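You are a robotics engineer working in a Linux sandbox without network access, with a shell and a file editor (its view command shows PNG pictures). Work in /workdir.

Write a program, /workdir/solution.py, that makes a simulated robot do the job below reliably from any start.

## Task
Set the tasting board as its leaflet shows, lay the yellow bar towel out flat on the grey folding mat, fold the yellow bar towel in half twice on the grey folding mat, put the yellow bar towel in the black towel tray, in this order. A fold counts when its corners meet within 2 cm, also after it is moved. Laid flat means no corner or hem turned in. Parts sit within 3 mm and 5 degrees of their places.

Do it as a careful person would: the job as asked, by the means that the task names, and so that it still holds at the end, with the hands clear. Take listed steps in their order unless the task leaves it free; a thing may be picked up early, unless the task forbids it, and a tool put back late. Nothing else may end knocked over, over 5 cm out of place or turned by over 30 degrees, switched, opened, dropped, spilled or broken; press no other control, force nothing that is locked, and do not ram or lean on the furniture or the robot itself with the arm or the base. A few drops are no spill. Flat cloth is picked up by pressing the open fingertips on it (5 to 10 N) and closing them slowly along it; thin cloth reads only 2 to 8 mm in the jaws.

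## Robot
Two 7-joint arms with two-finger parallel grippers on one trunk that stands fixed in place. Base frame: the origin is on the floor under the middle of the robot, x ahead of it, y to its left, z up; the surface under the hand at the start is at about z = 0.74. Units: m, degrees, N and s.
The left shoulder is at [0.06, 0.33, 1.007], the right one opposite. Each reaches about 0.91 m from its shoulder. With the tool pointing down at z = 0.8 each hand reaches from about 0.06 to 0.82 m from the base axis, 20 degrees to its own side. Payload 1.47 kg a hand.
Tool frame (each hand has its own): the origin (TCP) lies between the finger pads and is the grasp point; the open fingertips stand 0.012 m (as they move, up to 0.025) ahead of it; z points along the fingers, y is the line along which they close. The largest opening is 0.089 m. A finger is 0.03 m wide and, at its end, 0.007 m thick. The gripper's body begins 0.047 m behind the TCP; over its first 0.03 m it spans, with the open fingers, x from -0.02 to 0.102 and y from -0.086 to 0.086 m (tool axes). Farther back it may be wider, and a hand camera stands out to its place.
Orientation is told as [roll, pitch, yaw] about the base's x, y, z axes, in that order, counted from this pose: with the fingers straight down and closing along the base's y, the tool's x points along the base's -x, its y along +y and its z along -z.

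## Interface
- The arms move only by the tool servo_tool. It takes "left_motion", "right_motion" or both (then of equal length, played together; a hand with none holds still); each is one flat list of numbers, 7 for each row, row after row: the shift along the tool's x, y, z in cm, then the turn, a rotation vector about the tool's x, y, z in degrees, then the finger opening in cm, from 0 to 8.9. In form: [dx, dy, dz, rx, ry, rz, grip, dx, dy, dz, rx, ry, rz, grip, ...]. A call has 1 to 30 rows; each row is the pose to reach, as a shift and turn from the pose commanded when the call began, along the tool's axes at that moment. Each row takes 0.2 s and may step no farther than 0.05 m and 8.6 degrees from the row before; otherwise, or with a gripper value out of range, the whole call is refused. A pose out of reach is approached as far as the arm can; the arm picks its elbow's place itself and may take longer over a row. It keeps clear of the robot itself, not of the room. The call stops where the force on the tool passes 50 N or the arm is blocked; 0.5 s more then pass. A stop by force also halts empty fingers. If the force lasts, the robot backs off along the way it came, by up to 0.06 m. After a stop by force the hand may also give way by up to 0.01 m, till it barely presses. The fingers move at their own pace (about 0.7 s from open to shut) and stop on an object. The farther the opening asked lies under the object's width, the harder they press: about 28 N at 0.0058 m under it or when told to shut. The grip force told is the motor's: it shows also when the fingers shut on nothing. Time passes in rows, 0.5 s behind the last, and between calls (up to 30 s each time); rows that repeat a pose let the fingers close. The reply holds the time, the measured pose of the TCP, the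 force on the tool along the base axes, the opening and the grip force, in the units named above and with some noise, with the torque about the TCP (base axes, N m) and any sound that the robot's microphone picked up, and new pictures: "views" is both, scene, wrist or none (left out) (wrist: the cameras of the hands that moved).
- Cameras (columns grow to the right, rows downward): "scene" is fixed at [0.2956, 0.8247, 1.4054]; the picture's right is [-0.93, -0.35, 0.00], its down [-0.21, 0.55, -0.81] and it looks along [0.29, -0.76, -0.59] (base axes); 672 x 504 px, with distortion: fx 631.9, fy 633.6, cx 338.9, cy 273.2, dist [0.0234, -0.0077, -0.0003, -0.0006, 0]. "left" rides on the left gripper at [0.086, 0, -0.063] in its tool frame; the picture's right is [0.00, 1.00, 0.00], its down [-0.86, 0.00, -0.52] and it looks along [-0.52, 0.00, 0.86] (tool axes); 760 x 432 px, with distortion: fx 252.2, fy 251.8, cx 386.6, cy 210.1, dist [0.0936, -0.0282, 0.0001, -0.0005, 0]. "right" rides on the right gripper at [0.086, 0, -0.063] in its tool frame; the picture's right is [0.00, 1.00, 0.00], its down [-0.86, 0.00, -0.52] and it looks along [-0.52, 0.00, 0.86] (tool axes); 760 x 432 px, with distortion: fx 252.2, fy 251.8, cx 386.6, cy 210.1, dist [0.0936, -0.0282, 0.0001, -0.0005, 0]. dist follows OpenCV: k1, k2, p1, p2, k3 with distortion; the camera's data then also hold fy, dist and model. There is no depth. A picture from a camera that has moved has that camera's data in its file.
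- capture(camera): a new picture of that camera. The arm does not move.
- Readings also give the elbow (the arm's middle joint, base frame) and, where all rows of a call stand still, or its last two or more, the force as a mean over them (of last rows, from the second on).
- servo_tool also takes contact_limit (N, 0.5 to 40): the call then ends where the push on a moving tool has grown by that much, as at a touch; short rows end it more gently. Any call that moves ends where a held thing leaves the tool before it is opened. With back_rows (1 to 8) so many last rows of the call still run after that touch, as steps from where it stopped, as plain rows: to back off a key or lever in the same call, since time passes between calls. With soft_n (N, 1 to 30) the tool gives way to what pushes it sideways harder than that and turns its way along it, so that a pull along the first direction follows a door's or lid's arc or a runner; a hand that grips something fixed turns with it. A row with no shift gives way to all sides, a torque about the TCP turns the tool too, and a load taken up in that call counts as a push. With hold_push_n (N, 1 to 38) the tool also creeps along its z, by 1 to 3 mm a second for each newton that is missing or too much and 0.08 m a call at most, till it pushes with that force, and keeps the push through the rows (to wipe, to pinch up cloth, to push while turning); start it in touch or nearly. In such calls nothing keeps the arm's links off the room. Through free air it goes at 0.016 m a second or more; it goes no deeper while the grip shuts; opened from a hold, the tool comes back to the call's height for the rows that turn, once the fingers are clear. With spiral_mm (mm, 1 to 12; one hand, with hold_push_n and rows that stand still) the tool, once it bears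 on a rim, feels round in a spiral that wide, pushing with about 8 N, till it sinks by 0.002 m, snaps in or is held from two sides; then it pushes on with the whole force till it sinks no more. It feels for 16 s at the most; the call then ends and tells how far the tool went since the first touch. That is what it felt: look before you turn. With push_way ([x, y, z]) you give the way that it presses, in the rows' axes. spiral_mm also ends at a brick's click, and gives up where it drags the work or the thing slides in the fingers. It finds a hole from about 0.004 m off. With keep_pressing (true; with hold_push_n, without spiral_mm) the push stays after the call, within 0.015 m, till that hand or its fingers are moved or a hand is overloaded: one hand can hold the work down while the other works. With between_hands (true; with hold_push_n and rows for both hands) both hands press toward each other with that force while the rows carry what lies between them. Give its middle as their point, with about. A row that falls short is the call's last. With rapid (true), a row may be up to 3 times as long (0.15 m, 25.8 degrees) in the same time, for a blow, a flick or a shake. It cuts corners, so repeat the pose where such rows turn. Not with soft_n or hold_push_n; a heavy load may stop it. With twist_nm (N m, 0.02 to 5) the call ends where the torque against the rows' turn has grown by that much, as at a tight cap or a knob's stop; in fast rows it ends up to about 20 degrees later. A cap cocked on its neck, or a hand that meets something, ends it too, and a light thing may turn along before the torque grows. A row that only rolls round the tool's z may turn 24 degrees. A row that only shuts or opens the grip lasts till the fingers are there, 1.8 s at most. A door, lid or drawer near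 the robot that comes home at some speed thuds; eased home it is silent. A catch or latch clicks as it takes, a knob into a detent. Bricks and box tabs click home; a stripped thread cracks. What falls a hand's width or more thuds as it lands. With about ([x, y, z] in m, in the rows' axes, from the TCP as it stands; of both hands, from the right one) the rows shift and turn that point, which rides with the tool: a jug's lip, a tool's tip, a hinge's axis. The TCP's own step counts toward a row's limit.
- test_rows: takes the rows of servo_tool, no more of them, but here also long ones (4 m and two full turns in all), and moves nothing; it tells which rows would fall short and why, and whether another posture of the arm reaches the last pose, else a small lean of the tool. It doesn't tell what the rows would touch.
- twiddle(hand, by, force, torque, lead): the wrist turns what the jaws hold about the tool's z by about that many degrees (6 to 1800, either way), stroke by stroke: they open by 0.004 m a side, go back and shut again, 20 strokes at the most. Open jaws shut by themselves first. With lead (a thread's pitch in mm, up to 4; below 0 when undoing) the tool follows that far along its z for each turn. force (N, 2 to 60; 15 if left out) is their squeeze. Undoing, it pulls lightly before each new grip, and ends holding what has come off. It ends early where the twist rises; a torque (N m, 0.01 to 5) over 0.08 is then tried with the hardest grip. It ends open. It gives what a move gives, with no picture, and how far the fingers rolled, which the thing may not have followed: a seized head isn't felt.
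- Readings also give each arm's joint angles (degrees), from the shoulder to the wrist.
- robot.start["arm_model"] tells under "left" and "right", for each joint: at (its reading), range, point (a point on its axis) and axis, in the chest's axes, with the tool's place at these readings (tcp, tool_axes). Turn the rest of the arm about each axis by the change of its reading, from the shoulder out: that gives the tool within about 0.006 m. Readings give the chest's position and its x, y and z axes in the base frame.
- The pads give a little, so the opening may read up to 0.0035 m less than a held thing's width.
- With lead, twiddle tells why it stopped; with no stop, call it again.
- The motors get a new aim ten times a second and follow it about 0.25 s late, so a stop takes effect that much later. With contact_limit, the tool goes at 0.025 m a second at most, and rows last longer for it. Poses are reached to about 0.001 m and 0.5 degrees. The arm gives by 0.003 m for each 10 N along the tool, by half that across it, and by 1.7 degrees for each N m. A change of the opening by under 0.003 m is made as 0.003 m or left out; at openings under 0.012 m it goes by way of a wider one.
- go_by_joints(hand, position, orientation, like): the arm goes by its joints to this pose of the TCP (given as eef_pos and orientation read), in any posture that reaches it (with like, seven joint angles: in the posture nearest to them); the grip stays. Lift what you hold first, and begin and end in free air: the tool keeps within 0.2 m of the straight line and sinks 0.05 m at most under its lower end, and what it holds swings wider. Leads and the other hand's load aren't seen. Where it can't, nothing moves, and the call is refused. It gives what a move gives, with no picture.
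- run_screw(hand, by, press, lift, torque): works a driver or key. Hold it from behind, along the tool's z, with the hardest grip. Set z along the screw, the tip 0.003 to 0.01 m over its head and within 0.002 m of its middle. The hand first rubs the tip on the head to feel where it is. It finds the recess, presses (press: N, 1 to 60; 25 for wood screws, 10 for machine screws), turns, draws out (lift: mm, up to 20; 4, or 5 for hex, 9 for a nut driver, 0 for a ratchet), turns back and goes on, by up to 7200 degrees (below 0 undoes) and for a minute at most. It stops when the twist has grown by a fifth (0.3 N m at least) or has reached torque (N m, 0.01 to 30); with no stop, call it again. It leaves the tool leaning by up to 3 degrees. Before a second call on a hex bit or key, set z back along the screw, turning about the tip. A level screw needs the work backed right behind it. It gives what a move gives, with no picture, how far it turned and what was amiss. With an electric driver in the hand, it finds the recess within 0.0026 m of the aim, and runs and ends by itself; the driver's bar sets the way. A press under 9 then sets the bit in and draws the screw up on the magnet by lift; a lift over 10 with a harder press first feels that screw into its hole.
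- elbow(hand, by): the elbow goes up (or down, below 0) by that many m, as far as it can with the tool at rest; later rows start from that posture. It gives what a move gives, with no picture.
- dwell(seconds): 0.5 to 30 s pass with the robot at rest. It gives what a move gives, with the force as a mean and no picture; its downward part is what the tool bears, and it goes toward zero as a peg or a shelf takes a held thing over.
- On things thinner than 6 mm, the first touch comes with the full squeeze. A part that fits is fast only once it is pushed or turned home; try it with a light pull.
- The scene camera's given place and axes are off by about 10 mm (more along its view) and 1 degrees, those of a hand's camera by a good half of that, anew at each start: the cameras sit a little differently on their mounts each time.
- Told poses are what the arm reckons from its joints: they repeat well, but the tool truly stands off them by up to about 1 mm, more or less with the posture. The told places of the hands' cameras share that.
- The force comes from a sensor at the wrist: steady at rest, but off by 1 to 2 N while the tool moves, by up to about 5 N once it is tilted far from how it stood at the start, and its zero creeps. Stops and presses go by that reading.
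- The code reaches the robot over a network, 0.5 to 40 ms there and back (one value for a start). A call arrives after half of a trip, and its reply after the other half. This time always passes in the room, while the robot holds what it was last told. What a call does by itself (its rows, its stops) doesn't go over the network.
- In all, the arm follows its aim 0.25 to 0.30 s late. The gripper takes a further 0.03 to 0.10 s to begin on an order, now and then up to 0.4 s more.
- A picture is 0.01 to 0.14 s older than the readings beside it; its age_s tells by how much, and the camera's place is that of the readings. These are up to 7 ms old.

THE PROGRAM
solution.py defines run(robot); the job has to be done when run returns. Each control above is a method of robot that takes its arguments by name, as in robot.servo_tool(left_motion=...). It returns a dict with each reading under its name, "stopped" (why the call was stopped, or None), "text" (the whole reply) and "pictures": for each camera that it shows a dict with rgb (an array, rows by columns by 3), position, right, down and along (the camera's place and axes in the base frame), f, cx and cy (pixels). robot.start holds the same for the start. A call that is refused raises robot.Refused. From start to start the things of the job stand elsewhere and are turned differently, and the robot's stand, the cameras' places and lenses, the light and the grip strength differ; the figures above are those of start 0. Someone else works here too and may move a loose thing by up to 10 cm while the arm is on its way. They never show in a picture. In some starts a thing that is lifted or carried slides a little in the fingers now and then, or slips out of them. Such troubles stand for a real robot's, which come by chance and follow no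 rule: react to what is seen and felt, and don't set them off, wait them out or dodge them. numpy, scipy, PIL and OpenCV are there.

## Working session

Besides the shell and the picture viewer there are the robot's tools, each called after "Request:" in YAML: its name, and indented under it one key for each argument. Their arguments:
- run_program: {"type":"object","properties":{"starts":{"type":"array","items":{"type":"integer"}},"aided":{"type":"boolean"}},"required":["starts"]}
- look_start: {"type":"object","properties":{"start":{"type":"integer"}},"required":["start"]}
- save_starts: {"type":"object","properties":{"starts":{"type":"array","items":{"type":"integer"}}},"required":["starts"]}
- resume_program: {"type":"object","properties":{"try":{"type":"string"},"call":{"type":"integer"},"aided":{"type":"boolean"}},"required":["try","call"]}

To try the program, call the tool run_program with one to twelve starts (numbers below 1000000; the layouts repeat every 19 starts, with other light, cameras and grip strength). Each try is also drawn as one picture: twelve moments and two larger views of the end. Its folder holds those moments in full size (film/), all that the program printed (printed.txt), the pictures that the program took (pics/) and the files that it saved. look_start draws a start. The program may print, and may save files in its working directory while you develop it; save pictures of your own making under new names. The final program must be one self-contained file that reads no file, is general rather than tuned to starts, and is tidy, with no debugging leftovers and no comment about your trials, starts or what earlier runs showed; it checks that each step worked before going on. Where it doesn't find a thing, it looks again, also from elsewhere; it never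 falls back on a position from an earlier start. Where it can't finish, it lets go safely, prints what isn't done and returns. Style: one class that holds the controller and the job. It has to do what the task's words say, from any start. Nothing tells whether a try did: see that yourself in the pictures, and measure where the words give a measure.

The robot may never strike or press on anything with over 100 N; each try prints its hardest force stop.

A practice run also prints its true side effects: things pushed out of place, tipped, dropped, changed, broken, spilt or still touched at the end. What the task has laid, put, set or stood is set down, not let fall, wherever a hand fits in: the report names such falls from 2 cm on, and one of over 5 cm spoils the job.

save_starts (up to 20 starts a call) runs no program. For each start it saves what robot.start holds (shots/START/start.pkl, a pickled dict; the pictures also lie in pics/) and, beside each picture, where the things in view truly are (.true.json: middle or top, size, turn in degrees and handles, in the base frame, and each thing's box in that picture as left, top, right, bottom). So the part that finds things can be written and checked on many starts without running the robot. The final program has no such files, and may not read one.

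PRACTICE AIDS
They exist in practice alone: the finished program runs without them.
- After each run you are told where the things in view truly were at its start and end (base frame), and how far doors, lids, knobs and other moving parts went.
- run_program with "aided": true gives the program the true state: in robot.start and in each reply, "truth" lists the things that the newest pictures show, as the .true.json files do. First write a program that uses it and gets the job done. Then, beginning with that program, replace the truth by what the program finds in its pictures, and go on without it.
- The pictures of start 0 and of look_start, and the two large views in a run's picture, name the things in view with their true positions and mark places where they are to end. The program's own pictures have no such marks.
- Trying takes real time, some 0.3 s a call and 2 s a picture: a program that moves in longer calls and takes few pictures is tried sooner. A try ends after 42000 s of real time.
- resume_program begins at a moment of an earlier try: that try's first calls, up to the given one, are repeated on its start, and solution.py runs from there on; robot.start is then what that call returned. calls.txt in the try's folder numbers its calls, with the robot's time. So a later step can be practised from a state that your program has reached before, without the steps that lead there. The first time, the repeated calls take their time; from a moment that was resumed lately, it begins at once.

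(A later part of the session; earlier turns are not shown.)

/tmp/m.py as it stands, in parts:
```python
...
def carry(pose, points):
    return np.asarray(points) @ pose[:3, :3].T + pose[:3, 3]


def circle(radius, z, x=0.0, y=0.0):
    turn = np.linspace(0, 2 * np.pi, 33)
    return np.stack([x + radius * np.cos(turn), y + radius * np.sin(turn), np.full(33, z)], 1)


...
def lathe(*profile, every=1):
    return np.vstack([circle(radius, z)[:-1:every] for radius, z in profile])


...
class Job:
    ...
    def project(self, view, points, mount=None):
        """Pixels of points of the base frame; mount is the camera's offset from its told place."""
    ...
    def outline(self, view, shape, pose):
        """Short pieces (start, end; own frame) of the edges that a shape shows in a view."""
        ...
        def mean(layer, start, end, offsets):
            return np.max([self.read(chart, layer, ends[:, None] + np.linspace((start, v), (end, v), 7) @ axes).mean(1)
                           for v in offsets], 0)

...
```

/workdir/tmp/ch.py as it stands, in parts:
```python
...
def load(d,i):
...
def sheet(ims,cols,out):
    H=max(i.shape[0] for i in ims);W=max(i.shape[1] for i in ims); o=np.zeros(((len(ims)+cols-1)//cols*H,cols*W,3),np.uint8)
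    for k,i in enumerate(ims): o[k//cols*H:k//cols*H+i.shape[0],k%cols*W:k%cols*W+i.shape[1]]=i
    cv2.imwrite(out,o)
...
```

```bash
cd /workdir; cat dev/dbg.py; echo ------; cat dev/x.py; echo -----; cat tmp/x.sh tmp/mk.sh tmp/ts.sh tmp/bl.sh; echo ----; cat tmp/ch.py tmp/pics.py tmp/ed.py tmp/t2.py; ls runs | tail -30; df -h /workdir | tail -1
```

```text
"Records every call so that a try can be replayed offline."
import pickle, numpy as np, os, glob, traceback, time
np.set_printoptions(precision=3,suppress=True,linewidth=220)
def log(*a):
    with open('log.txt','a') as f: print(*[round(x,3) if isinstance(x,float) else x for x in a],file=f)
class Rec:
    def __init__(s,r):
        s.r=r; s.Refused=r.Refused; s.start=r.start; s.n=0; os.makedirs('rec',exist_ok=True); s.save('start',{},r.start)
    job=None
    def save(s,name,kw,out):
        pickle.dump((name,kw,dict(out)),open('rec/%04d_%s.pkl'%(s.n,name),'wb'))
        if s.job and name=='capture': pickle.dump({k:v for k,v in s.job.__dict__.items() if k not in('robot','reading')},open('rec/state_%04d.pkl'%s.n,'wb'))
        s.n+=1
    def __getattr__(s,name):
        def f(**kw):
            out=getattr(s.r,name)(**kw); s.save(name,kw,out)
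            if name=='capture':
                t=[t for t in out.get('truth') or [] if 'towel' in t['name'] and 'own_corners' in t]
                if t:
                    c=np.array(t[0]['own_corners']); d=[np.linalg.norm(c[a]-c[b]) for a,b in ((0,1),(3,2),(0,3),(1,2),(0,2),(1,3))]
                    t=[str(np.round(c*1000).astype(int).tolist()).replace(' ',''),'top',int(t[0]['top_z']*1000),'open',t[0]['lies_open'],'d',*[int(x*1000) for x in d]]
                log('#%d look'%(s.n-1),kw['camera'],*t)
            elif name=='servo_tool':
                ex=[l for l in out['text'].split('\n') if ':' not in l or len(l)>110]
                if ex and 'as much as was asked' not in ex[0] and 'contact_limit' not in kw: log('#%d !!'%(s.n-1),str(ex)[:300])
            elif name=='test_rows' and 'short' in out['text']: log('#%d test'%(s.n-1),out['text'].replace('\n',' ')[:400])
            return out
        return f
def launch(robot,step=None):
    src=''.join(open(f).read() for f in sorted(glob.glob('/workdir/src/*.py'))); open('main.py','w').write(src)
    g={}; exec(compile(src,'main.py','exec'),g); g['Job'].note=lambda s,*a:log('  t%.0f'%s.reading['time_s'],*a); g['print']=lambda *a:(log('PRINT',*a),print(*a))
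    try:
        r=Rec(robot); j=r.job=g['Job'](r)
        if step: step(j,g)
        else: j.run()
    except Exception: log(traceback.format_exc()); raise
def trial(robot,text):
    "Run the text with src and dev/x.py in its namespace; j is the job."
    def step(j,g):
        g.update(j=j,log=log); exec(compile(open('/workdir/dev/x.py').read(),'x.py','exec'),g); exec(compile(text,'trial','exec'),g)
    launch(robot,step)
------
# helpers for aided experiments
KNOWN={}
def T(tag='',cam='scene'):
    out=j.robot.r.capture(camera=cam); j.robot.save('capture',{'camera':cam},out)
    for t in out['truth']: KNOWN[t['name']]=t
    t=KNOWN['yellow bar towel']; c=np.array(t['own_corners'])
    d=[norm(c[a]-c[b]) for a,b in ((0,1),(3,2),(0,3),(1,2),(0,2),(1,3))]
    log('#%d %s'%(j.robot.n-1,tag),str(np.round(c*1000).astype(int).tolist()).replace(' ',''),'top',int(t['top_z']*1000),'open',t['lies_open'],'d',*[int(x*1000) for x in d],'w %.1f %.1f'%(j.width(LEFT)*1000,j.width(RIGHT)*1000))
    return c
def gather(spots,span,force):
    "symmetric pinch; spots: hand -> (xy,yaw)"
    P=lambda h,up:aim(spots[h][0],TABLE+tip_length(span)+up,spots[h][1])
    j.move({h:[P(h,.06),P(h,.02)] for h in spots},grip=span)
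    for h in spots: j.feel(h,P(h,-.01),2)
    ups={h:round((j.pose(h)[2]-P(h,0)[2])*1000,1) for h in spots}
    widths=span,*np.linspace(span,.013,int(span/.007)),0,0,0
    j.play({h:[(j.told[h].copy(),w) for w in widths] for h in spots},hold_push_n=force)
    j.move({h:[j.shifted(h,up=.008)] for h in spots},rest=1)
    log('  gather',ups,{h:round(j.width(h)*1000,1) for h in spots})
import glob,os
def pick(first,options):
    "the option for this run, by the number of run folders"
    n=max(int(os.path.basename(d)[:3]) for d in glob.glob('/workdir/runs/[0-9]*'))
    if not os.path.basename(os.getcwd()).startswith('%03d'%n): n+=1
    P=options[(n-first)%len(options)]; log('P',n,P); return P
AWAY={LEFT:aim((.22,.62),1.0,200),RIGHT:REST[RIGHT]}
def ends(c):
    o=np.argsort(c[:,1]); r=c[o[:2],:2].mean(0); l=c[o[2:],:2].mean(0); way=heading(l-r); return l,r,way,unit(way),unit(way+90)
def letgo(hands,w=.035):
    j.move({h:[j.told[h]] for h in hands},grip=w,rest=4)
    j.move({h:[j.shifted(h,up=.08)] for h in hands},pace=.02)
def fold1(c,mat,span=.05,force=6,off=0.,lean=0,inset=.022):
    l,r,way,u,n=ends(c)
    sp={LEFT:(l-inset*u+off*n,way),RIGHT:(r+inset*u+off*n,way-180)}
    j.travel({h:aim(sp[h][0],.86,sp[h][1]) for h in HANDS},clear=.93)
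    gather(sp,span,force)
    h=.136-span/2; mid=(l+r)/2; half=norm(l-r)/2-inset
    def st(hand,a,up,le=0): return aim((mat[0]-a,mid[1]+SIDE[hand]*half),.766+up,90*SIDE[hand],(le,0))
    j.move({k:[j.shifted(k,up=h+.01),st(k,-.11,h+.035)] for k in HANDS},pace=.02,rest=3)
    T('hang1')
    j.move({k:[st(k,-.10,h+.025),st(k,0,h-.02),st(k,.085,.03,lean),st(k,.11,.005,lean)] for k in HANDS},pace=.02,rest=1)
    letgo(HANDS,.03)
    j.travel(AWAY)
    return T('fold1')
def crease(c,inset=.118,force=6):
    l,r,way,u,n=ends(c)
    for k in (.045,.105,.165):
        sp={LEFT:l-k*u+inset*n,RIGHT:r+(.21-k)*u+inset*n}
        j.travel({h:aim(sp[h],.80,way+90 if h==LEFT else way-270) for h in HANDS},clear=.8 if k>.05 else .93,grip=.022)
        for h in HANDS: j.feel(h,aim(sp[h],.75,j.told[h][3]),force)
        j.move({h:[j.shifted(h,up=.04)] for h in HANDS},pace=.02)
    j.travel(AWAY)
    return T('creased')
def fold2(c,mat,inset=.06,span=.056,force=8,off=0.,lean=0,sg=1):
    l,r,way,u,n=ends(c)
    m=(l+r)/2+inset*n+off*u; yaw=way-270
    j.travel({RIGHT:aim(m,.86,yaw)},clear=.9)
    gather({RIGHT:(m,yaw)},span,force)
    h=.205-span/2
    def st(a,up,le=0): return aim((mat[0]-.02,mat[1]+sg*a),.766+up,-180,(0,-le*sg))
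    j.go(RIGHT,j.shifted(RIGHT,up=h+.02),st(-.19,h+.045),pace=.02,rest=3)
    T('hang2')
    j.go(RIGHT,st(-.18,h+.035),st(-.03,h-.02),st(.11,.035,lean),st(.14,.008,lean),pace=.02,rest=1)
    T('laid2')
    letgo([RIGHT])
    j.travel(AWAY)
    return T('fold2')
def stow(c,tray,depth=.052,force=8,sg=1,lean=0):
    cen=np.array(KNOWN['yellow bar towel']['centre'][:2]); k=np.array(KNOWN['yellow bar towel']['corners'])[:,:2]
    k=k[np.argsort(k[:,1])]; edge=k[2:].mean(0); way=heading(k[:2].mean(0)-edge)
    yaw=way+(270 if sg>0 else 90)
    j.travel({LEFT:aim(edge,.88,yaw)})
    j.pinch(LEFT,edge,way,yaw,depth,force)
    T('pinched3')
    h=.18
    def st(a,up,le=0): return aim((tray[0],tray[1]+sg*a),.766+up,180,(0,-le*sg))
    j.go(LEFT,j.shifted(LEFT,.05*unit(way),.08),j.shifted(LEFT,.1*unit(way),h+.03),j.shifted(LEFT,.1*unit(way),h+.12),aim((tray[0]-.1,tray[1]-sg*.2),.766+h+.12,180),st(-.2,h+.04),pace=.02,rest=3)
    T('hang3')
    j.go(LEFT,st(-.15,h+.015),st(-.04,h-.035),st(.055,.04,lean),st(.08,.014,lean),pace=.02,rest=1)
    T('laid3')
    letgo([LEFT])
    j.travel(AWAY)
    return T('tray')
def ungather(hand,span,force=4):
    j.feel(hand,j.shifted(hand,up=-.03),2)
    j.play({hand:[(j.told[hand].copy(),w) for w in (*np.linspace(.013,span,int(span/.007)),span)]},hold_push_n=force)
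    j.go(hand,j.shifted(hand,up=.04),pace=.02)
def iron(hand,at,way,yaw,stroke=.06,force=5,hover=.012,back=.04):
    "closed fingers slide up to 'at', press, and the leading one irons outward"
    u=unit(way); F=lambda d,up,w=0:aim(at+d*u,TABLE+tip_length(w)+up,yaw)
    j.go(hand,F(-back,.06),grip=0,rest=2)
    j.go(hand,F(-back,hover),pace=.02); j.go(hand,F(0,hover),pace=.01)
    j.feel(hand,F(0,-.01),2); up=j.pose(hand)[2]-F(0,0)[2]
    ws=0,*np.linspace(.013,stroke,int(stroke/.008)),stroke
    j.play({hand:[(F(w/2,up,w),w) for w in ws]},hold_push_n=force)
    j.go(hand,j.shifted(hand,up=.06),pace=.02)
    log('  iron up %.1f'%(up*1000))
def flip2(c,inset=.06,depth=.048,force=7,apex=.12,delta=0,cam=RIGHT):
    l,r,way,u,n=ends(c)
    o=np.argsort(c[:,1]); r=r-u*((r-c[o[0],:2])@u)*0.5
    edge=r+inset*n; yaw=way-270
    j.travel({RIGHT:aim(edge,.86,yaw)},clear=.9)
    j.pinch(RIGHT,edge,way,yaw,depth,force)
    T('pinched2',cam)
    at=l+inset*n-(depth-delta)*u
    j.go(RIGHT,*j.arch(RIGHT,at,yaw,apex,.014),pace=.02)
    j.feel(RIGHT,j.shifted(RIGHT,up=-.03),2.5)
    T('laid2',cam)
    p=j.told[RIGHT].copy()
    j.play({RIGHT:[(p+(*(w/2*u),0,0,0,0),w) for w in (.013,.025,.037,.05,.05)]})
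    T('opened2',cam)
    j.go(RIGHT,j.shifted(RIGHT,-.012*u,.004),j.shifted(RIGHT,-.018*u,.06),pace=.015)
    T('free2',cam)
    iron(RIGHT,at-.008*u,way,yaw)
    T('ironed2',cam)
    j.travel(AWAY)
    return T('fold2')
def stow2(c,tray,inset=.055,depth=.06,force=8):
    k=np.array(KNOWN['yellow bar towel']['corners'])[:,:2]
    k=k[np.argsort(k[:,1])]; way=heading(k[:2].mean(0)-k[2:].mean(0)); u=unit(way)
    edge=c[:,:2].mean(0)-inset*unit(way+90); edge=edge+u*((c[:,:2]-edge)@u).min()
    yaw=way+270
    j.travel({LEFT:aim(edge,.88,yaw)})
    j.pinch(LEFT,edge,way,yaw,depth,force)
    T('pinched3',LEFT)
    h=.205-depth
    def st(a,up): return aim((tray[0],tray[1]+a),.766+up,180)
    j.go(LEFT,j.shifted(LEFT,.02*u,.06),j.shifted(LEFT,.03*u,h+.04),j.shifted(LEFT,.0*u,h+.12),aim((tray[0]-.1,tray[1]-.2),.766+h+.12,180),st(-.18,h+.05),pace=.02,rest=3)
    T('hang3')
    j.go(LEFT,st(-.14,h+.02),st(-.06,h-.03),st(.025,.04),st(.05,.018),pace=.02,rest=1)
    T('laid3',LEFT)
    p=j.told[LEFT].copy()
    j.play({LEFT:[(p+(0,w/2,0,0,0,0),w) for w in (.013,.025,.037,.05,.06,.06,.06)]})
    j.go(LEFT,j.shifted(LEFT,up=.08),pace=.02)
    T('free3',LEFT)
    j.travel(AWAY)
    return T('tray')
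import pickle
def restore(run,idx):
    "take over what the job knew at a capture of an earlier try"
    j.__dict__.update(pickle.load(open('/workdir/runs/%s/rec/state_%04d.pkl'%(run,idx),'rb')))
-----
# x.sh < trial text : makes solution.py
cd /workdir; { printf "import sys; sys.path.insert(0,'/workdir/dev')\nimport dbg  # %s\nTEXT=r'''\n" "$(cat src/*.py dev/x.py | md5sum | cut -c1-8)"; cat; printf "'''\ndef run(robot): dbg.trial(robot,TEXT)\n"; } > solution.py
# stub that runs src/ with recording; the checksum tells versions apart
cd /workdir; cat src/*.py > /tmp/m.py; python -m pyflakes /tmp/m.py 2>/dev/null; python -c "exec(open('/tmp/m.py').read())" || exit 1
printf "import sys; sys.path.insert(0,'/workdir/dev')\nimport dbg  # %s\ndef run(robot): dbg.launch(robot)\n" "$(md5sum < /tmp/m.py | cut -c1-8)" > solution.py
# short towel log: only the look before each decision
for d in "$@"; do echo "== $d"; awk '/calibrate/{n++} n>=2' /workdir/runs/$d/log.txt | sed -e 's/np.float64//g; s/array//g; s/np.True_/T/g; s/np.False_/F/g; s/\([0-9]\.[0-9][0-9][0-9]\)[0-9]*/\1/g; s/  */ /g; s/, /,/g' -e "s/'//g; s/[(){}]//g; s/\[ /[/g; s/ \]/]/g; s/order: [a-z,]*//; s/worth: //; s/hem: //; s/short: None,//" | sed -E '/flat\?|FOLD|TRAY/s/(-?[0-9]+)\.[0-9]*/\1/g; /pair/s/([0-9]{2,})\.[0-9]*/\1/g' | awk '/ look /{l=$0; next} /flat\?|FOLD|TRAY|mishap/{print l} {print}' | grep -v "corner [lr]\|calibrate\|${X:-zzz}" | cut -c1-${W:-170} | tail -n +${S:-1} | head -${N:-200}; done
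# board part of a log
for d in "$@"; do echo "== $d"; sed -e 's/np.float64//g; s/array//g; s/\([0-9]\.[0-9][0-9][0-9]\)[0-9]*/\1/g; s/  */ /g' /workdir/runs/$d/log.txt | awk '/calibrate/{n++} n<2' | grep -v "look\|${X:-zzz}" | cut -c1-${W:-130} | tail -n +${S:-1} | head -${N:-100}; done
----
"ch.py out cols dir:idx,idx[:height] ... : charts of recorded views, with the state at that time"
import sys,glob,pickle,cv2,numpy as np
np.set_printoptions(precision=3,suppress=True,linewidth=220)
exec(''.join(open(f).read() for f in sorted(glob.glob('/workdir/src/*.py'))))
Job.note=lambda s,*a:print('  ',*a)
def load(d,i):
    n,kw,o=pickle.load(open(glob.glob('/workdir/runs/%s/rec/%04d*'%(d,int(i)))[0],'rb'))
    j=Job.__new__(Job); j.__dict__.update(pickle.load(open('/workdir/runs/%s/rec/state_%04d.pkl'%(d,int(i)),'rb')))
    k=int(i)
    while True:
        r=pickle.load(open(glob.glob('/workdir/runs/%s/rec/%04d*'%(d,k))[0],'rb'))[2]; k-=1
        if 'right_eef_pos' in r: break
    j.reading=r; t=[t for t in o.get('truth') or [] if 'towel' in t['name'] and 'own_corners' in t]
    return j,j.view(o['pictures'][kw['camera']],kw['camera']),(np.array(t[0]['own_corners']) if t else None)
def draw(j,v,ch,h=.003,tr=None,marks=(),S=2):
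    im=j.level(v,v['image'],TOWEL_AREA,h,CELL/S)[:,:,::-1].astype(np.uint8).copy()
    P=lambda p:tuple(int(x) for x in ((np.array(p[:2])-np.array(TOWEL_AREA)[:,0])/CELL*S)[::-1])
    st=cv2.cvtColor(cv2.resize((ch['stripe']*150+ch['cloth']*100).astype(np.uint8),im.shape[1::-1]),cv2.COLOR_GRAY2BGR)
    for p in ch['rim']: cv2.circle(im,P(p),0,(0,0,255))
    for p in ([] if tr is None else tr): cv2.circle(im,P(p),3,(255,0,0),-1)
    for p in marks: cv2.circle(im,P(p),7,(0,160,0),1)
    c=P(ch['middle']); R=130*S
    return np.hstack([cv2.getRectSubPix(i,(2*R,2*R),c)[::-1,::-1] for i in (im,st)])
def sheet(ims,cols,out):
    H=max(i.shape[0] for i in ims);W=max(i.shape[1] for i in ims); o=np.zeros(((len(ims)+cols-1)//cols*H,cols*W,3),np.uint8)
    for k,i in enumerate(ims): o[k//cols*H:k//cols*H+i.shape[0],k%cols*W:k%cols*W+i.shape[1]]=i
    cv2.imwrite(out,o)
if __name__=='__main__':
    ims=[]
    for a in sys.argv[3:]:
        d,ix,*h=a.split(':'); h=float(h[0]) if h else .003
        for i in ix.split(','):
            j,v,tr=load(d,i); ch=j.chart(v,h); im=draw(j,v,ch,h,tr,[c['tip'] for c in j.quad(ch)]).copy(); cv2.putText(im,d[-3:]+' #'+i,(4,16),0,.5,(0,0,255),1); ims.append(im)
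    sheet(ims,int(sys.argv[2]),sys.argv[1])
import sys,glob,pickle,cv2,numpy as np
# pics.py out cols scale crop|- dir:idx,idx ...
out,cols,sc,crop=sys.argv[1],int(sys.argv[2]),float(sys.argv[3]),sys.argv[4]; ims=[]
for a in sys.argv[5:]:
    d,ix=a.split(':')
    for i in ix.split(','):
        n,kw,o=pickle.load(open(glob.glob('/workdir/runs/%s/rec/%04d*'%(d,int(i)))[0],'rb')); im=o['pictures'][kw['camera']]['rgb'][:,:,::-1]
        if crop!='-': c=list(map(int,crop.split(','))); im=im[c[1]:c[3],c[0]:c[2]]
        im=cv2.resize(im,None,fx=sc,fy=sc,interpolation=cv2.INTER_CUBIC if sc>1 else cv2.INTER_AREA); cv2.putText(im,d.split('t')[-1]+' #'+i,(4,16),0,.5,(0,0,255),1); ims.append(im)
H=max(i.shape[0] for i in ims);W=max(i.shape[1] for i in ims); o=np.zeros(((len(ims)+cols-1)//cols*H,cols*W,3),np.uint8)
for k,i in enumerate(ims): o[k//cols*H:k//cols*H+i.shape[0],k%cols*W:k%cols*W+i.shape[1]]=i
cv2.imwrite(out,o)
import glob
def rep(a,b):
    hits=[f for f in glob.glob('/workdir/src/*.py') if a in open(f).read()]
    assert len(hits)==1 and open(hits[0]).read().count(a)==1,(hits,a)
    s=open(hits[0]).read(); open(hits[0],'w').write(s.replace(a,b))
def between(a,b,new):
    "replace from a up to (not including) b"
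    hits=[f for f in glob.glob('/workdir/src/*.py') if a in open(f).read()]; assert len(hits)==1,(hits,a)
    s=open(hits[0]).read(); i=s.index(a); k=s.index(b,i+1) if b else len(s); open(hits[0],'w').write(s[:i]+new+s[k:])
from ch import *
for d,ix in (('041_start310',(205,170,180)),('041_start313',(241,207,215,269)),('041_start314',(240,180,188)),('041_start304',(175,223,233)),('041_start308',(164,172,193)),('041_start300',(238,262))):
    for i in ix:
        j,v,tr=load(d,i); j.laid_corners=[]; ch=j.chart(v); cs=j.likely_corners(ch)
        nm=lambda c:('ABCD'[norm(tr[:,:2]-c['tip'],axis=1).argmin()] if norm(tr[:,:2]-c['tip'],axis=1).min()<.025 else '?')
        pairs=[dict(zip(HANDS,two)) for two in itertools.permutations(cs,2)]
        plans=sorted([j.pair_plan(p) for p in pairs if all(j.has_room(h,c['tip'],.07) for h,c in p.items())],key=lambda p:-p['worth'])
        print(d,i,' '.join('%s%d'%(nm(c),c['score']*99) for c in cs),'|',*['%s%s %.2f %s %s %s %s;'%(nm(p['pair'][LEFT]),nm(p['pair'][RIGHT]),p['worth'],p['hem'],p['short'],(p['draw']*1000).round(),np.round(list(p['yaws'].values())).ravel()) for p in plans[:2]])
029_start83
030_start83
031_start83
032_start83
033_start83
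034_start83
035_start83
036_start273
037_start273
038_start273
039_start273
040_start273
041_start300
041_start304
041_start308
041_start310
041_start313
041_start314
042_start300
042_start304
042_start308
042_start310
042_start313
042_start314
043_start304
043_start308
043_start309
043_start310
043_start313
043_start314
/dev/vda        252G  7.4G   74G  10% /
```

```bash
cd /workdir; sh tmp/ts.sh 043_start304 043_start308 043_start310 043_start313 | cut -c1-190 | head -90; cat runs/043_start304/printed.txt | head; ls runs/043_start304
```

```text
== 043_start304
#195 look right [[669,13,741],[736,-127,743],[731,-258,744],[666,-54,742]] top 765 open 0.44 d 155 214 67 131 278 101
 t305 flat? blunt [-0 -0 0 42] misfit [-59 -135 -5 -267 9]
 t305 corners [[0.736,-0.124],1.0,[0.669,0.011],0.89,[0.846,-0.104],0.4,[0.846,-0.104],0.4,[0.736,-0.353],0.4,[0.736,-0.353],0.4]
 t305 pair 0.644,short,: [-0.,0.],short: right,yaws: left: 193,225,right: -236,-225 [[0.669,0.011],[0.736,-0.124]]
#205 look right [[656,9,741],[720,-132,743],[717,-263,744],[652,-58,742]] top 765 open 0.44 d 154 215 67 131 278 100
 t322 flat? blunt [-0 -0 0 42] misfit [-62 -134 -1 -266 10]
 t322 corners [[0.721,-0.13],1.0,[0.656,0.008],0.95,[0.832,-0.106],0.4,[0.832,-0.106],0.4,[0.726,-0.357],0.39,[0.726,-0.357],0.39]
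 t322 pair 0.858,short,: [-0.,0.],yaws: left: 193,225,right: -236,-225 [[0.656,0.008],[0.721,-0.13]]
 t338 gather [2.4]
 t352 gather [2.8]
 t365 taut 0.242 0.95
#232 look right [[302,-67,744],[309,-324,752],[707,-335,743],[715,-65,741]] top 752 open 0.99 d 257 270 413 398 485 481
 t379 flat? blunt [2 -0 2 5] misfit [138 -140 128 -138 9]
 t379 corners [[0.303,-0.063],0.95,[0.712,-0.066],1.0,[0.705,-0.335],0.97,[0.307,-0.335],0.91]
 t379 pair 2.574,long,: [-0.08 ,0.001],yaws: left: 134,225,right: -134,-45 [[0.712,-0.066],[0.303,-0.063]]
 t390 gather [2.0]
#242 look left [[245,-97,775],[274,-328,751],[671,-287,743],[644,-18,741]] top 777 open 0.99 d 234 270 408 399 467 482
 t399 mishap a corner of the towel is missed
#248 look right [[257,-83,690],[271,-335,750],[668,-283,743],[634,-14,741]] top 750 open 0.97 d 259 271 386 400 460 484
 t412 flat? blunt [-1 -0 2 1] misfit [93 -141 129 -132 6]
 t412 corners [[0.271,-0.067],1.0,[0.631,-0.015],1.0,[0.667,-0.281],0.96,[0.272,-0.345],0.98]
 t412 fetch
 t429 gather [2.4]
#260 look right [[425,-291,741],[413,-320,741],[575,-348,743],[540,-339,741]] top 787 open 0.3 d 31 36 124 164 160 128
 t448 flat? blunt [9 -0 15 28] misfit [-32 -305 12 -295 17]
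 t448 corners [[0.567,-0.251],1.0,[0.338,-0.211],1.0,[0.575,-0.348],0.82,[0.27 ,-0.289],0.4,[0.27 ,-0.289],0.4,[0.384,-0.384],0.23]
 t448 pair 0.577,short,: [-0.,0.],yaws: left: 201,225,right: -285,-225 [[0.338,-0.211],[0.575,-0.348]]
 t464 gather [10.8]
 t477 gather [2.4]
 t509 taut 0.332 0.85
#304 look right [[413,-28,753],[570,-162,741],[379,-438,741],[538,-236,750]] top 760 open 0.57 d 206 257 242 335 411 81
 t525 flat? blunt [1 4 6 159] misfit [-34 -75 73 -291 19]
 t525 corners [[0.567,-0.162],1.0,[0.375,-0.105],0.89,[0.537,-0.234],0.81,[0.336,-0.302],0.72,[0.39 ,-0.008],0.4,[0.39 ,-0.008],0.4]
 t525 pair 0.685,long,: [-0.,0.],yaws: left: 90,45,right: -230,-225 [[0.312,-0.097],[0.347,-0.425]]
 t540 gather [2.8]
 t552 gather [13.2]
 t562 taut 0.331 0.85
#330 look right [[451,-38,741],[564,-151,741],[364,-449,748],[534,-243,751]] top 764 open 0.58 d 159 267 221 358 420 97
 t578 flat? blunt [0 4 3 150] misfit [-62 -49 -33 -178 30]
 t578 corners [[0.395,-0.118],1.0,[0.562,-0.152],1.0,[0.535,-0.241],0.95,[0.417,-0.004],0.4,[0.417,-0.004],0.4,[0.36 ,-0.452],0.87]
 t578 pair 2.172,long,: [-0.,-0.],yaws: left: 91,45,right: -180,-45 [[0.562,-0.152],[0.36 ,-0.452]]
 t590 gather [2.4]
 t604 gather [2.4]
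 t620 taut 0.362 1.15
#360 look right [[610,-45,744],[347,-73,751],[320,-420,741],[534,-440,749]] top 761 open 0.84 d 264 215 402 348 474 411
 t636 flat? blunt [9 0 17 4] misfit [-3 -14 -53 -39 9]
 t636 corners [[0.339,-0.071],1.0,[0.534,-0.441],1.0,[0.61 ,-0.046],1.0,[0.333,-0.441],0.88,[0.333,-0.441],0.88,[0.591,-0.354],0.1]
 t636 pair 0.854,long,: [-0.,-0.],yaws: left: 138,45,right: -173,-45 [[0.61 ,-0.046],[0.534,-0.441]]
 t648 gather [2.8]
 t662 gather [2.0]
 t676 taut 0.38 1.45
PRINT Not done: the towel does not lie flat
== 043_start308
#185 look right [[697,81,741],[760,-61,743],[753,-193,744],[694,14,742]] top 765 open 0.44 d 155 215 67 132 279 99
 t292 flat? blunt [-0 0 1 42] misfit [-57 -135 -1 -269 10]
 t292 corners [[0.762,-0.06],1.0,[0.698,0.079],0.88,[0.874,-0.04],0.4,[0.874,-0.04],0.4,[0.76 ,-0.287],0.4,[0.76 ,-0.287],0.4]
 t292 pair 0.635,short,: [-0.,0.],short: right,yaws: left: 192,225,right: -238,-225 [[0.698,0.079],[0.762,-0.06]]
#193 look right [[640,60,741],[702,-83,743],[697,-214,744],[635,-7,742]] top 765 open 0.44 d 155 216 67 131 279 101
 t308 flat? blunt [-0 -1 1 40] misfit [-58 -136 -9 -261 10]
 t308 corners [[0.703,-0.081],1.0,[0.64 ,0.059],0.89,[0.818,-0.058],0.4,[0.818,-0.058],0.4,[0.707,-0.305],0.4,[0.707,-0.305],0.4]
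 t308 pair 0.804,short,: [-0.,0.],yaws: left: 192,225,right: -238,-225 [[0.64 ,0.059],[0.703,-0.081]]
 t324 gather [1.9]
 t338 gather [2.9]
 t352 taut 0.248 0.85
#223 look right [[298,-15,741],[307,-269,752],[703,-276,743],[706,-7,742]] top 752 open 0.99 d 254 269 408 396 481 477
 t368 flat? blunt [4 -0 1 5] misfit [133 -142 127 -143 10]
 t368 corners [[0.303,-0.013],0.92,[0.706,-0.008],1.0,[0.702,-0.276],0.98,[0.305,-0.28],0.91]
 t368 pair 2.482,long,: [-0.06 ,-0.001],yaws: left: 134,225,right: -134,-45 [[0.706,-0.008],[0.303,-0.013]]
 t380 gather [1.9]
#233 look left [[268,-38,768],[268,-270,747],[667,-239,743],[644,30,742]] top 775 open 0.97 d 232 269 382 400 447 481
 t386 mishap a corner of the towel is missed
#241 look right [[253,-17,706],[268,-272,747],[667,-239,743],[644,30,742]] top 747 open 0.98 d 258 269 395 400 471 482
 t402 flat? blunt [2 -0 0 1] misfit [107 -141 127 -139 8]
 t402 corners [[0.269,-0.013],0.97,[0.644,0.028],1.0,[0.666,-0.24],0.99,[0.271,-0.283],0.98]
 t402 fetch
 t416 gather [2.6]
#253 look right [[643,-223,743],[609,-181,741],[389,-270,743],[465,-167,755]] top 777 open 0.35 d 54 128 186 237 258 145
 t435 flat? blunt [23 -0 36 0] misfit [54 -283 3 -318 16]
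 t435 corners [[0.6 ,-0.269],0.7,[0.643,-0.223],0.85,[0.609,-0.157],0.4,[0.609,-0.157],0.4,[0.328,-0.311],0.88,[0.328,-0.311],0.88]
 t435 pair 0.262,long,: [-0.07 ,-0.038],short: left,yaws: left: 150,225,right: -220,-225 [[0.609,-0.157],[0.328,-0.311]]
#261 look right [[612,-194,743],[573,-152,741],[382,-255,743],[429,-143,745]] top 777 open 0.34 d 57 121 189 217 237 144
 t456 flat? blunt [27 -0 35 28] misfit [29 -322 21 -307 24]
 t456 corners [[0.569,-0.24],0.93,[0.613,-0.192],0.86,[0.573,-0.128],0.4,[0.573,-0.128],0.4,[0.337,-0.31],0.39,[0.337,-0.31],0.39]
 t456 pair 0.295,short,: [-0.,0.],yaws: left: 180,225,right: -321,-225 [[0.438,-0.102],[0.569,-0.24]]
 t473 gather [2.9]
#271 look right [[607,-156,743],[562,-127,741],[381,-257,743],[423,-138,752]] top 779 open 0.33 d 53 126 185 222 247 139
 t480 mishap a corner of the towel is missed
#277 look right [[601,-149,743],[552,-117,741],[379,-253,743],[419,-141,744]] top 775 open 0.35 d 58 118 182 220 245 135
 t494 flat? blunt [25 0 36 3] misfit [29 -291 -1 -306 18]
Not done: the towel does not lie flat
calls.txt
film
film.png
log.txt
main.py
pics
printed.txt
rec
solution.py
```

```bash
cd /workdir; X="held\|gap\|take\|set " N=40 sh tmp/bl.sh 043_start314 043_start309; python tmp/pics.py /tmp/a.png 3 0.8 - 043_start314:134,136,138 043_start309:132,134,136
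```

```text
== 043_start314
 t40 calibrate 0.96 [-3.34 -8.516 5.695 -0.039 5.912 5.533]
 t185 search green cup 0.725 [0.319 0.42 0.764] [ 0.1 -0.991 0.091]
 t201 fallen green cup 0.641 [0.319 0.42 0.765] [ 0.095 -0.994 0.044]
 t201 grip 0.047 0.018 purple cup [ 0.32 0.405 0.773 95.484 -0. -0. ]
 t210 aside green cup 87.75 [ 0.328 -0.042 0.774 150. -1.949 1.125]
 t234 fallen green cup 0.222 [ 0.344 -0.018 0.774] [-0.336 -0.918 -0.21 ]
 t251 search green cup 0.39 [ 0.363 -0.014 0.761] [-0.532 -0.616 0.581]
 t273 search green cup 0.609 [ 0.318 -0.027 0.765] [ 0.877 -0.479 0.03 ]
 t291 fallen green cup 0.293 [ 0.344 -0.018 0.772] [-0.327 -0.937 -0.12 ]
 t307 search green cup 0.398 [ 0.363 -0.014 0.762] [-0.525 -0.626 0.577]
 t328 search green cup 0.583 [ 0.318 -0.027 0.765] [ 0.876 -0.482 0.03 ]
 t347 fallen green cup 0.306 [ 0.344 -0.017 0.765] [-0.305 -0.951 -0.052]
 t362 search green cup 0.357 [ 0.362 -0.017 0.761] [-0.529 -0.603 0.598]
 t383 search green cup 0.603 [ 0.318 -0.027 0.765] [ 0.878 -0.478 0.033]
 t401 fallen green cup 0.161 [ 0.344 -0.017 0.774] [-0.33 -0.939 -0.093]
 t418 search green cup 0.374 [ 0.363 -0.013 0.762] [-0.524 -0.628 0.576]
 t439 search green cup 0.609 [ 0.318 -0.027 0.765] [ 0.876 -0.482 0.034]
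 t458 fallen green cup 0.274 [ 0.344 -0.018 0.773] [-0.324 -0.938 -0.124]
 t474 search green cup 0.383 [ 0.363 -0.014 0.762] [-0.529 -0.633 0.565]
 t495 search green cup 0.569 [ 0.318 -0.027 0.765] [ 0.879 -0.476 0.027]
 t513 fallen green cup 0.285 [ 0.344 -0.017 0.765] [-0.312 -0.948 -0.059]
 t529 search green cup 0.283 [ 0.362 -0.017 0.761] [-0.541 -0.566 0.622]
 t550 search green cup 0.611 [ 0.318 -0.027 0.765] [ 0.872 -0.488 0.034]
 t570 fallen green cup 0.18 [ 0.342 -0.017 0.768] [-0.296 -0.953 -0.064]
 t586 search green cup 0.256 [ 0.362 -0.019 0.763] [-0.564 -0.544 0.621]
 t607 search green cup 0.619 [ 0.318 -0.027 0.765] [ 0.878 -0.477 0.033]
 t626 fallen green cup 0.264 [ 0.344 -0.018 0.774] [-0.33 -0.935 -0.131]
PRINT Not done: the green cup is not in its place
== 043_start309
 t35 calibrate 0.956 [-2.136 -0.608 1.743 0.625 1.594 2.92 ]
 t188 search green cup 0.272 [0.4 0.163 0.764] [-0.716 -0.524 0.461]
 t188 search purple cup 0.702 [0.295 0.129 0.765] [ 0.973 -0.231 -0.003]
 t207 fallen purple cup 0.393 [0.319 0.147 0.759] [-0.044 -0.999 0.001]
 t222 search green cup 0.267 [0.402 0.163 0.765] [-0.768 -0.469 0.437]
 t222 search purple cup 0.658 [0.295 0.129 0.765] [ 0.976 -0.215 -0.016]
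 t242 fallen purple cup 0.645 [0.295 0.129 0.766] [ 0.977 -0.215 -0.002]
 t242 grip 0.05 0.021 board [ 0.326 0.122 0.773 347.587 -0. 0. ]
 t252 aside purple cup -90.026 [ 0.343 -0.11 0.774 -30. 0.023 -0.013]
#160 !! ['left hand out of reach, approached as far as the arm can: row 8 (row 8: joint 1 at its end (1 is at the shoulder); short
 t281 fallen purple cup 0.183 [ 0.344 -0.081 0.776] [-0.329 -0.941 -0.082]
 t298 search green cup 0.169 [0.828 0.273 0.806] [-0.575 0.058 -0.816]
 t298 search purple cup 0.598 [ 0.318 -0.092 0.764] [ 0.876 -0.48 0.041]
 t318 fallen purple cup 0.313 [ 0.341 -0.08 0.767] [-0.247 -0.966 -0.076]
 t334 search green cup 0.199 [0.829 0.274 0.805] [-0.606 0.139 -0.783]
 t334 search purple cup 0.596 [ 0.318 -0.09 0.765] [ 0.866 -0.499 0.033]
 t355 fallen purple cup 0.281 [ 0.345 -0.081 0.764] [-0.317 -0.947 -0.043]
 t370 search green cup 0.15 [0.825 0.273 0.808] [-0.482 0.126 -0.867]
 t370 search purple cup 0.622 [ 0.318 -0.091 0.765] [ 0.871 -0.489 0.034]
 t392 fallen purple cup 0.26 [ 0.344 -0.082 0.775] [-0.311 -0.926 -0.212]
 t408 search green cup 0.187 [0.826 0.273 0.807] [-0.608 0.144 -0.78 ]
 t408 search purple cup 0.627 [ 0.318 -0.091 0.765] [ 0.873 -0.487 0.034]
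 t429 fallen purple cup 0.301 [ 0.342 -0.08 0.766] [-0.264 -0.963 -0.052]
 t444 search green cup 0.238 [0.829 0.274 0.797] [-0.759 0.398 -0.515]
 t444 search purple cup 0.293 [ 0.361 -0.08 0.761] [-0.494 -0.617 0.612]
 t468 search purple cup 0.21 [ 0.345 -0.081 0.751] [-0.12 -0.508 0.853]
 t490 search purple cup 0.63 [ 0.317 -0.092 0.763] [ 0.881 -0.466 0.079]
 t511 fallen purple cup 0.247 [ 0.344 -0.081 0.764] [-0.326 -0.944 -0.051]
 t527 search green cup 0.201 [0.392 0.17 0.771] [-0.51 -0.652 0.561]
 t527 search purple cup 0.631 [ 0.318 -0.091 0.765] [ 0.871 -0.49 0.04 ]
 t547 fallen purple cup 0.201 [ 0.343 -0.08 0.774] [-0.314 -0.945 -0.094]
PRINT Not done: the purple cup is not in its place
```

View /tmp/a.png

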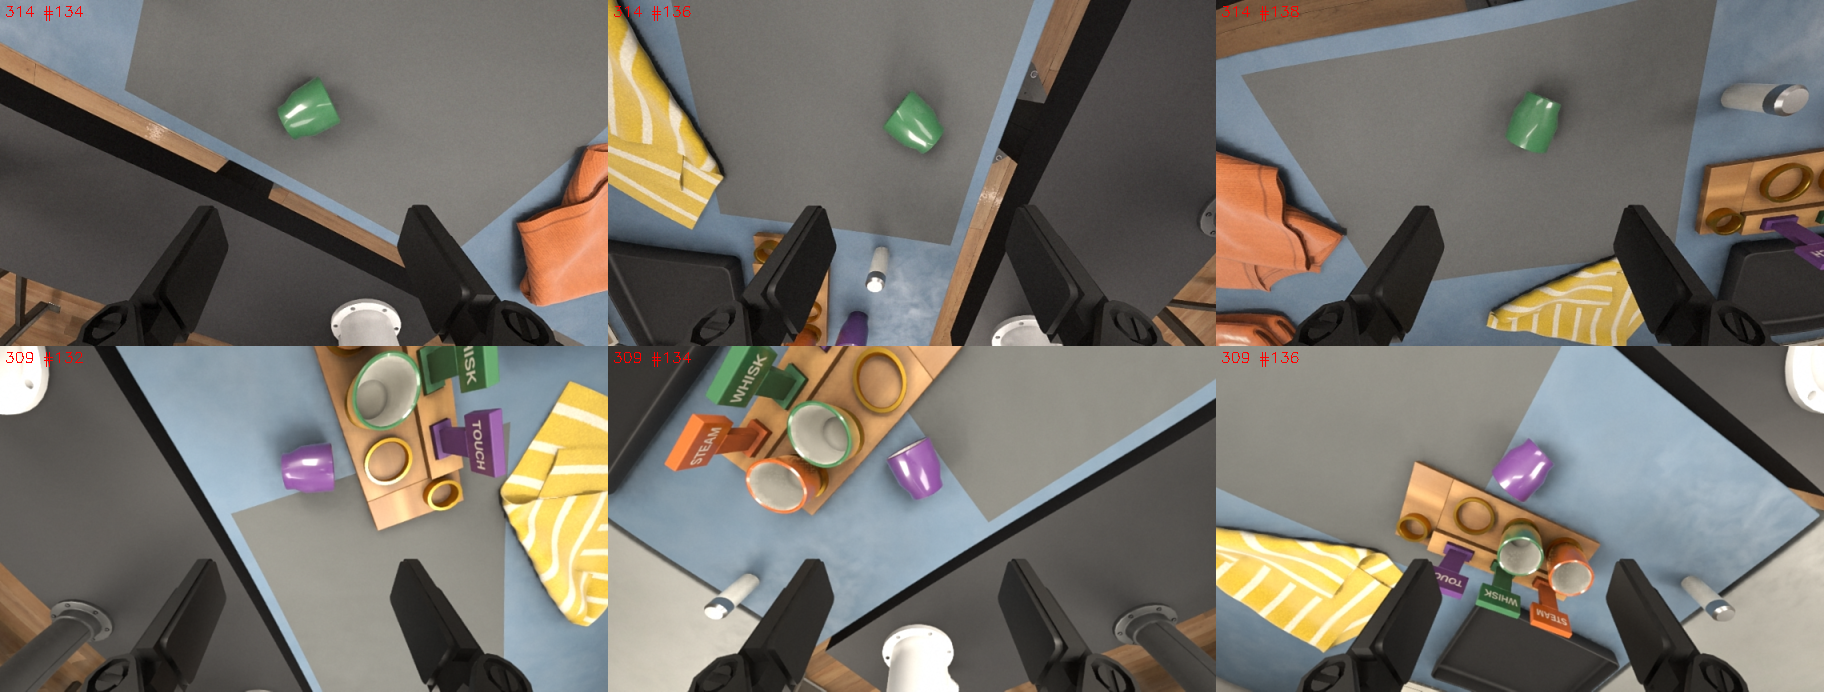

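```bash
cd /workdir/tmp; cat > c1.py <<'E'
from ch import *
ims=[]
for d,ix,name,foot,ax in (('043_start314',(134,136,138),'green cup',(.318,-.027,.765),(.877,-.479,.03)),('043_start309',(132,134,136),'purple cup',(.295,.129,.765),(.976,-.215,0))):
    L=[load(d,i) for i in ix]; j=L[-1][0]; views=[l[1] for l in L]
    z=vec(*ax)/norm(ax); x=np.cross(z,(0,0,1)); x/=norm(x); pose=np.eye(4); pose[:3,:3]=np.c_[x,np.cross(z,x),z]; pose[:3,3]=foot
    sh={**CUP,'lines':[]}
    pose,share=j.fit(views,sh,pose,(0.003,0.003,0.003,5,5,0)); print(share,pose[:3,3],pose[:3,2])
    for v in views:
        c=j.project(v,carry(pose,(0,0,.026))); S=6
        M=np.array([[S,0,300-S*c[0]],[0,S,300-S*c[1]]]); im=cv2.warpAffine(v['rgb'][:,:,::-1].copy(),M,(600,600),flags=cv2.INTER_CUBIC)
        for p in j.project(v,carry(pose,j.outline(v,sh,pose).mean(1))): cv2.circle(im,tuple((M@np.r_[p,1]).astype(int)),2,(0,0,255),-1)
        ims.append(im)
sheet(ims,3,'/tmp/a.png')
E
python c1.py
```

```text
0.5599811406255044 [ 0.318 -0.027  0.765] [ 0.866 -0.498  0.045]
0.6648555624647678 [0.295 0.13  0.765] [ 0.972 -0.233  0.006]
```

View /tmp/a.png

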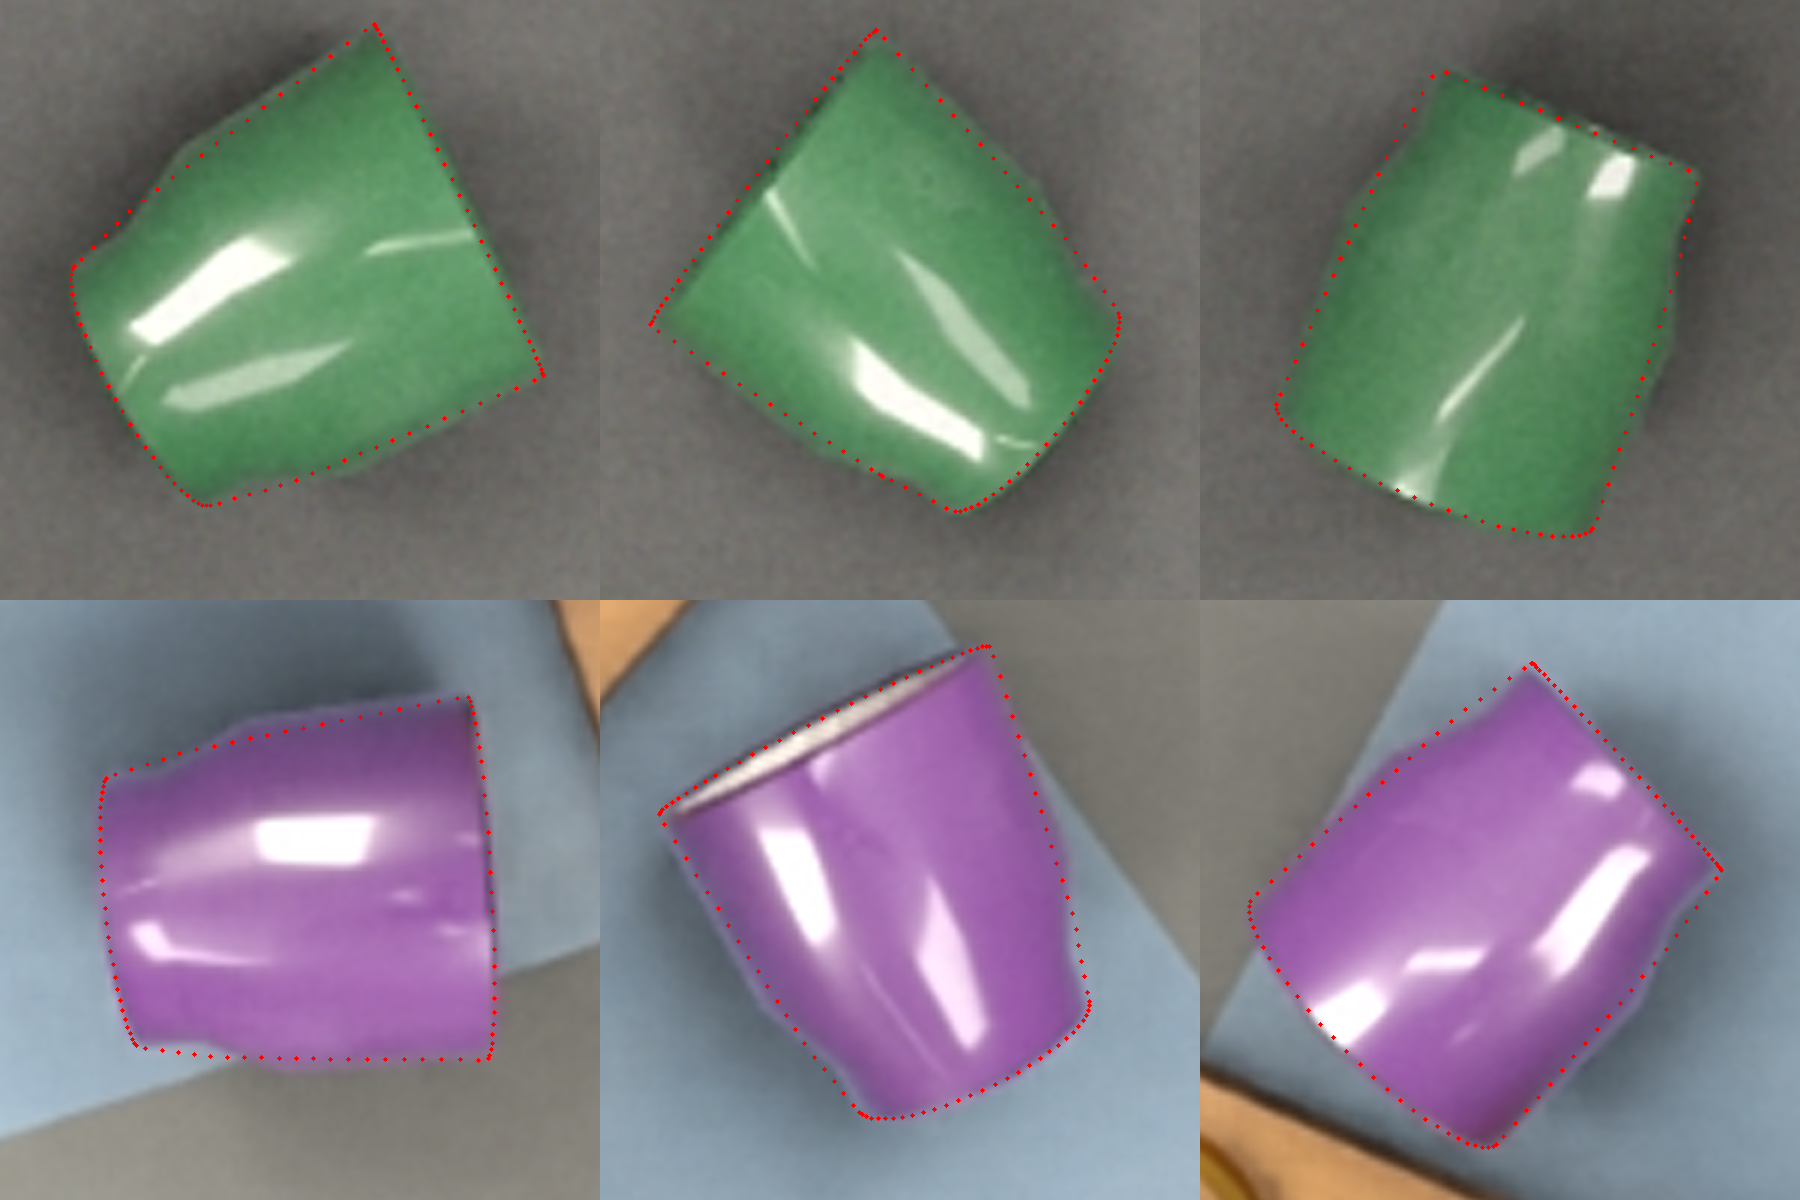

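```bash
cd /workdir/tmp; cat > c2.py <<'E'
from ch import *
sets=[]
for d,ix,name,foot,ax in (('043_start314',(134,136,138),'green cup',(.318,-.027,.765),(.877,-.479,.03)),('043_start309',(132,134,136),'purple cup',(.295,.129,.765),(.976,-.215,0))):
    L=[load(d,i) for i in ix]; j=L[-1][0]; views=[l[1] for l in L]
    z=vec(*ax)/norm(ax); x=np.cross(z,(0,0,1)); x/=norm(x); pose=np.eye(4); pose[:3,:3]=np.c_[x,np.cross(z,x),z]; pose[:3,3]=foot
    sets.append((j,views,pose))
def ev(p):
    r0,z1,r2,z2,r3=np.array(p)/1000
    sh={**CUP,'lines':[],'solids':[lathe((r0,0),(r0,z1)),lathe((r0,z1),(r2,z2),(r3,.052))]}
    return [j.fit(v,sh,pose,(0.003,0.003,0.003,5,5,0))[1] for j,v,pose in sets]
p=np.array([19.7,9,24.3,20,26]); best=sum(ev(p)); print(ev(p))
for st in (2,1,.5):
  for _ in range(2):
    for k,s in enumerate((.3,1,.3,1,.3)):
        for sg in (1,-1):
            q=p.copy(); q[k]+=sg*s*st; e=sum(ev(q))
            if e>best: best,p=e,q
  print(p,ev(p))
E
python c2.py
```

```text
[0.7505718023395587, 0.7354703572389989]
[19.7  9.  25.5 20.  26. ] [0.7700823252033949, 0.8607649808180218]
[19.7  9.  25.5 20.  26. ] [0.7700823252033949, 0.8607649808180218]
[19.7   9.   25.35 20.   26.  ] [0.7790648682024587, 0.8565507156231356]
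```

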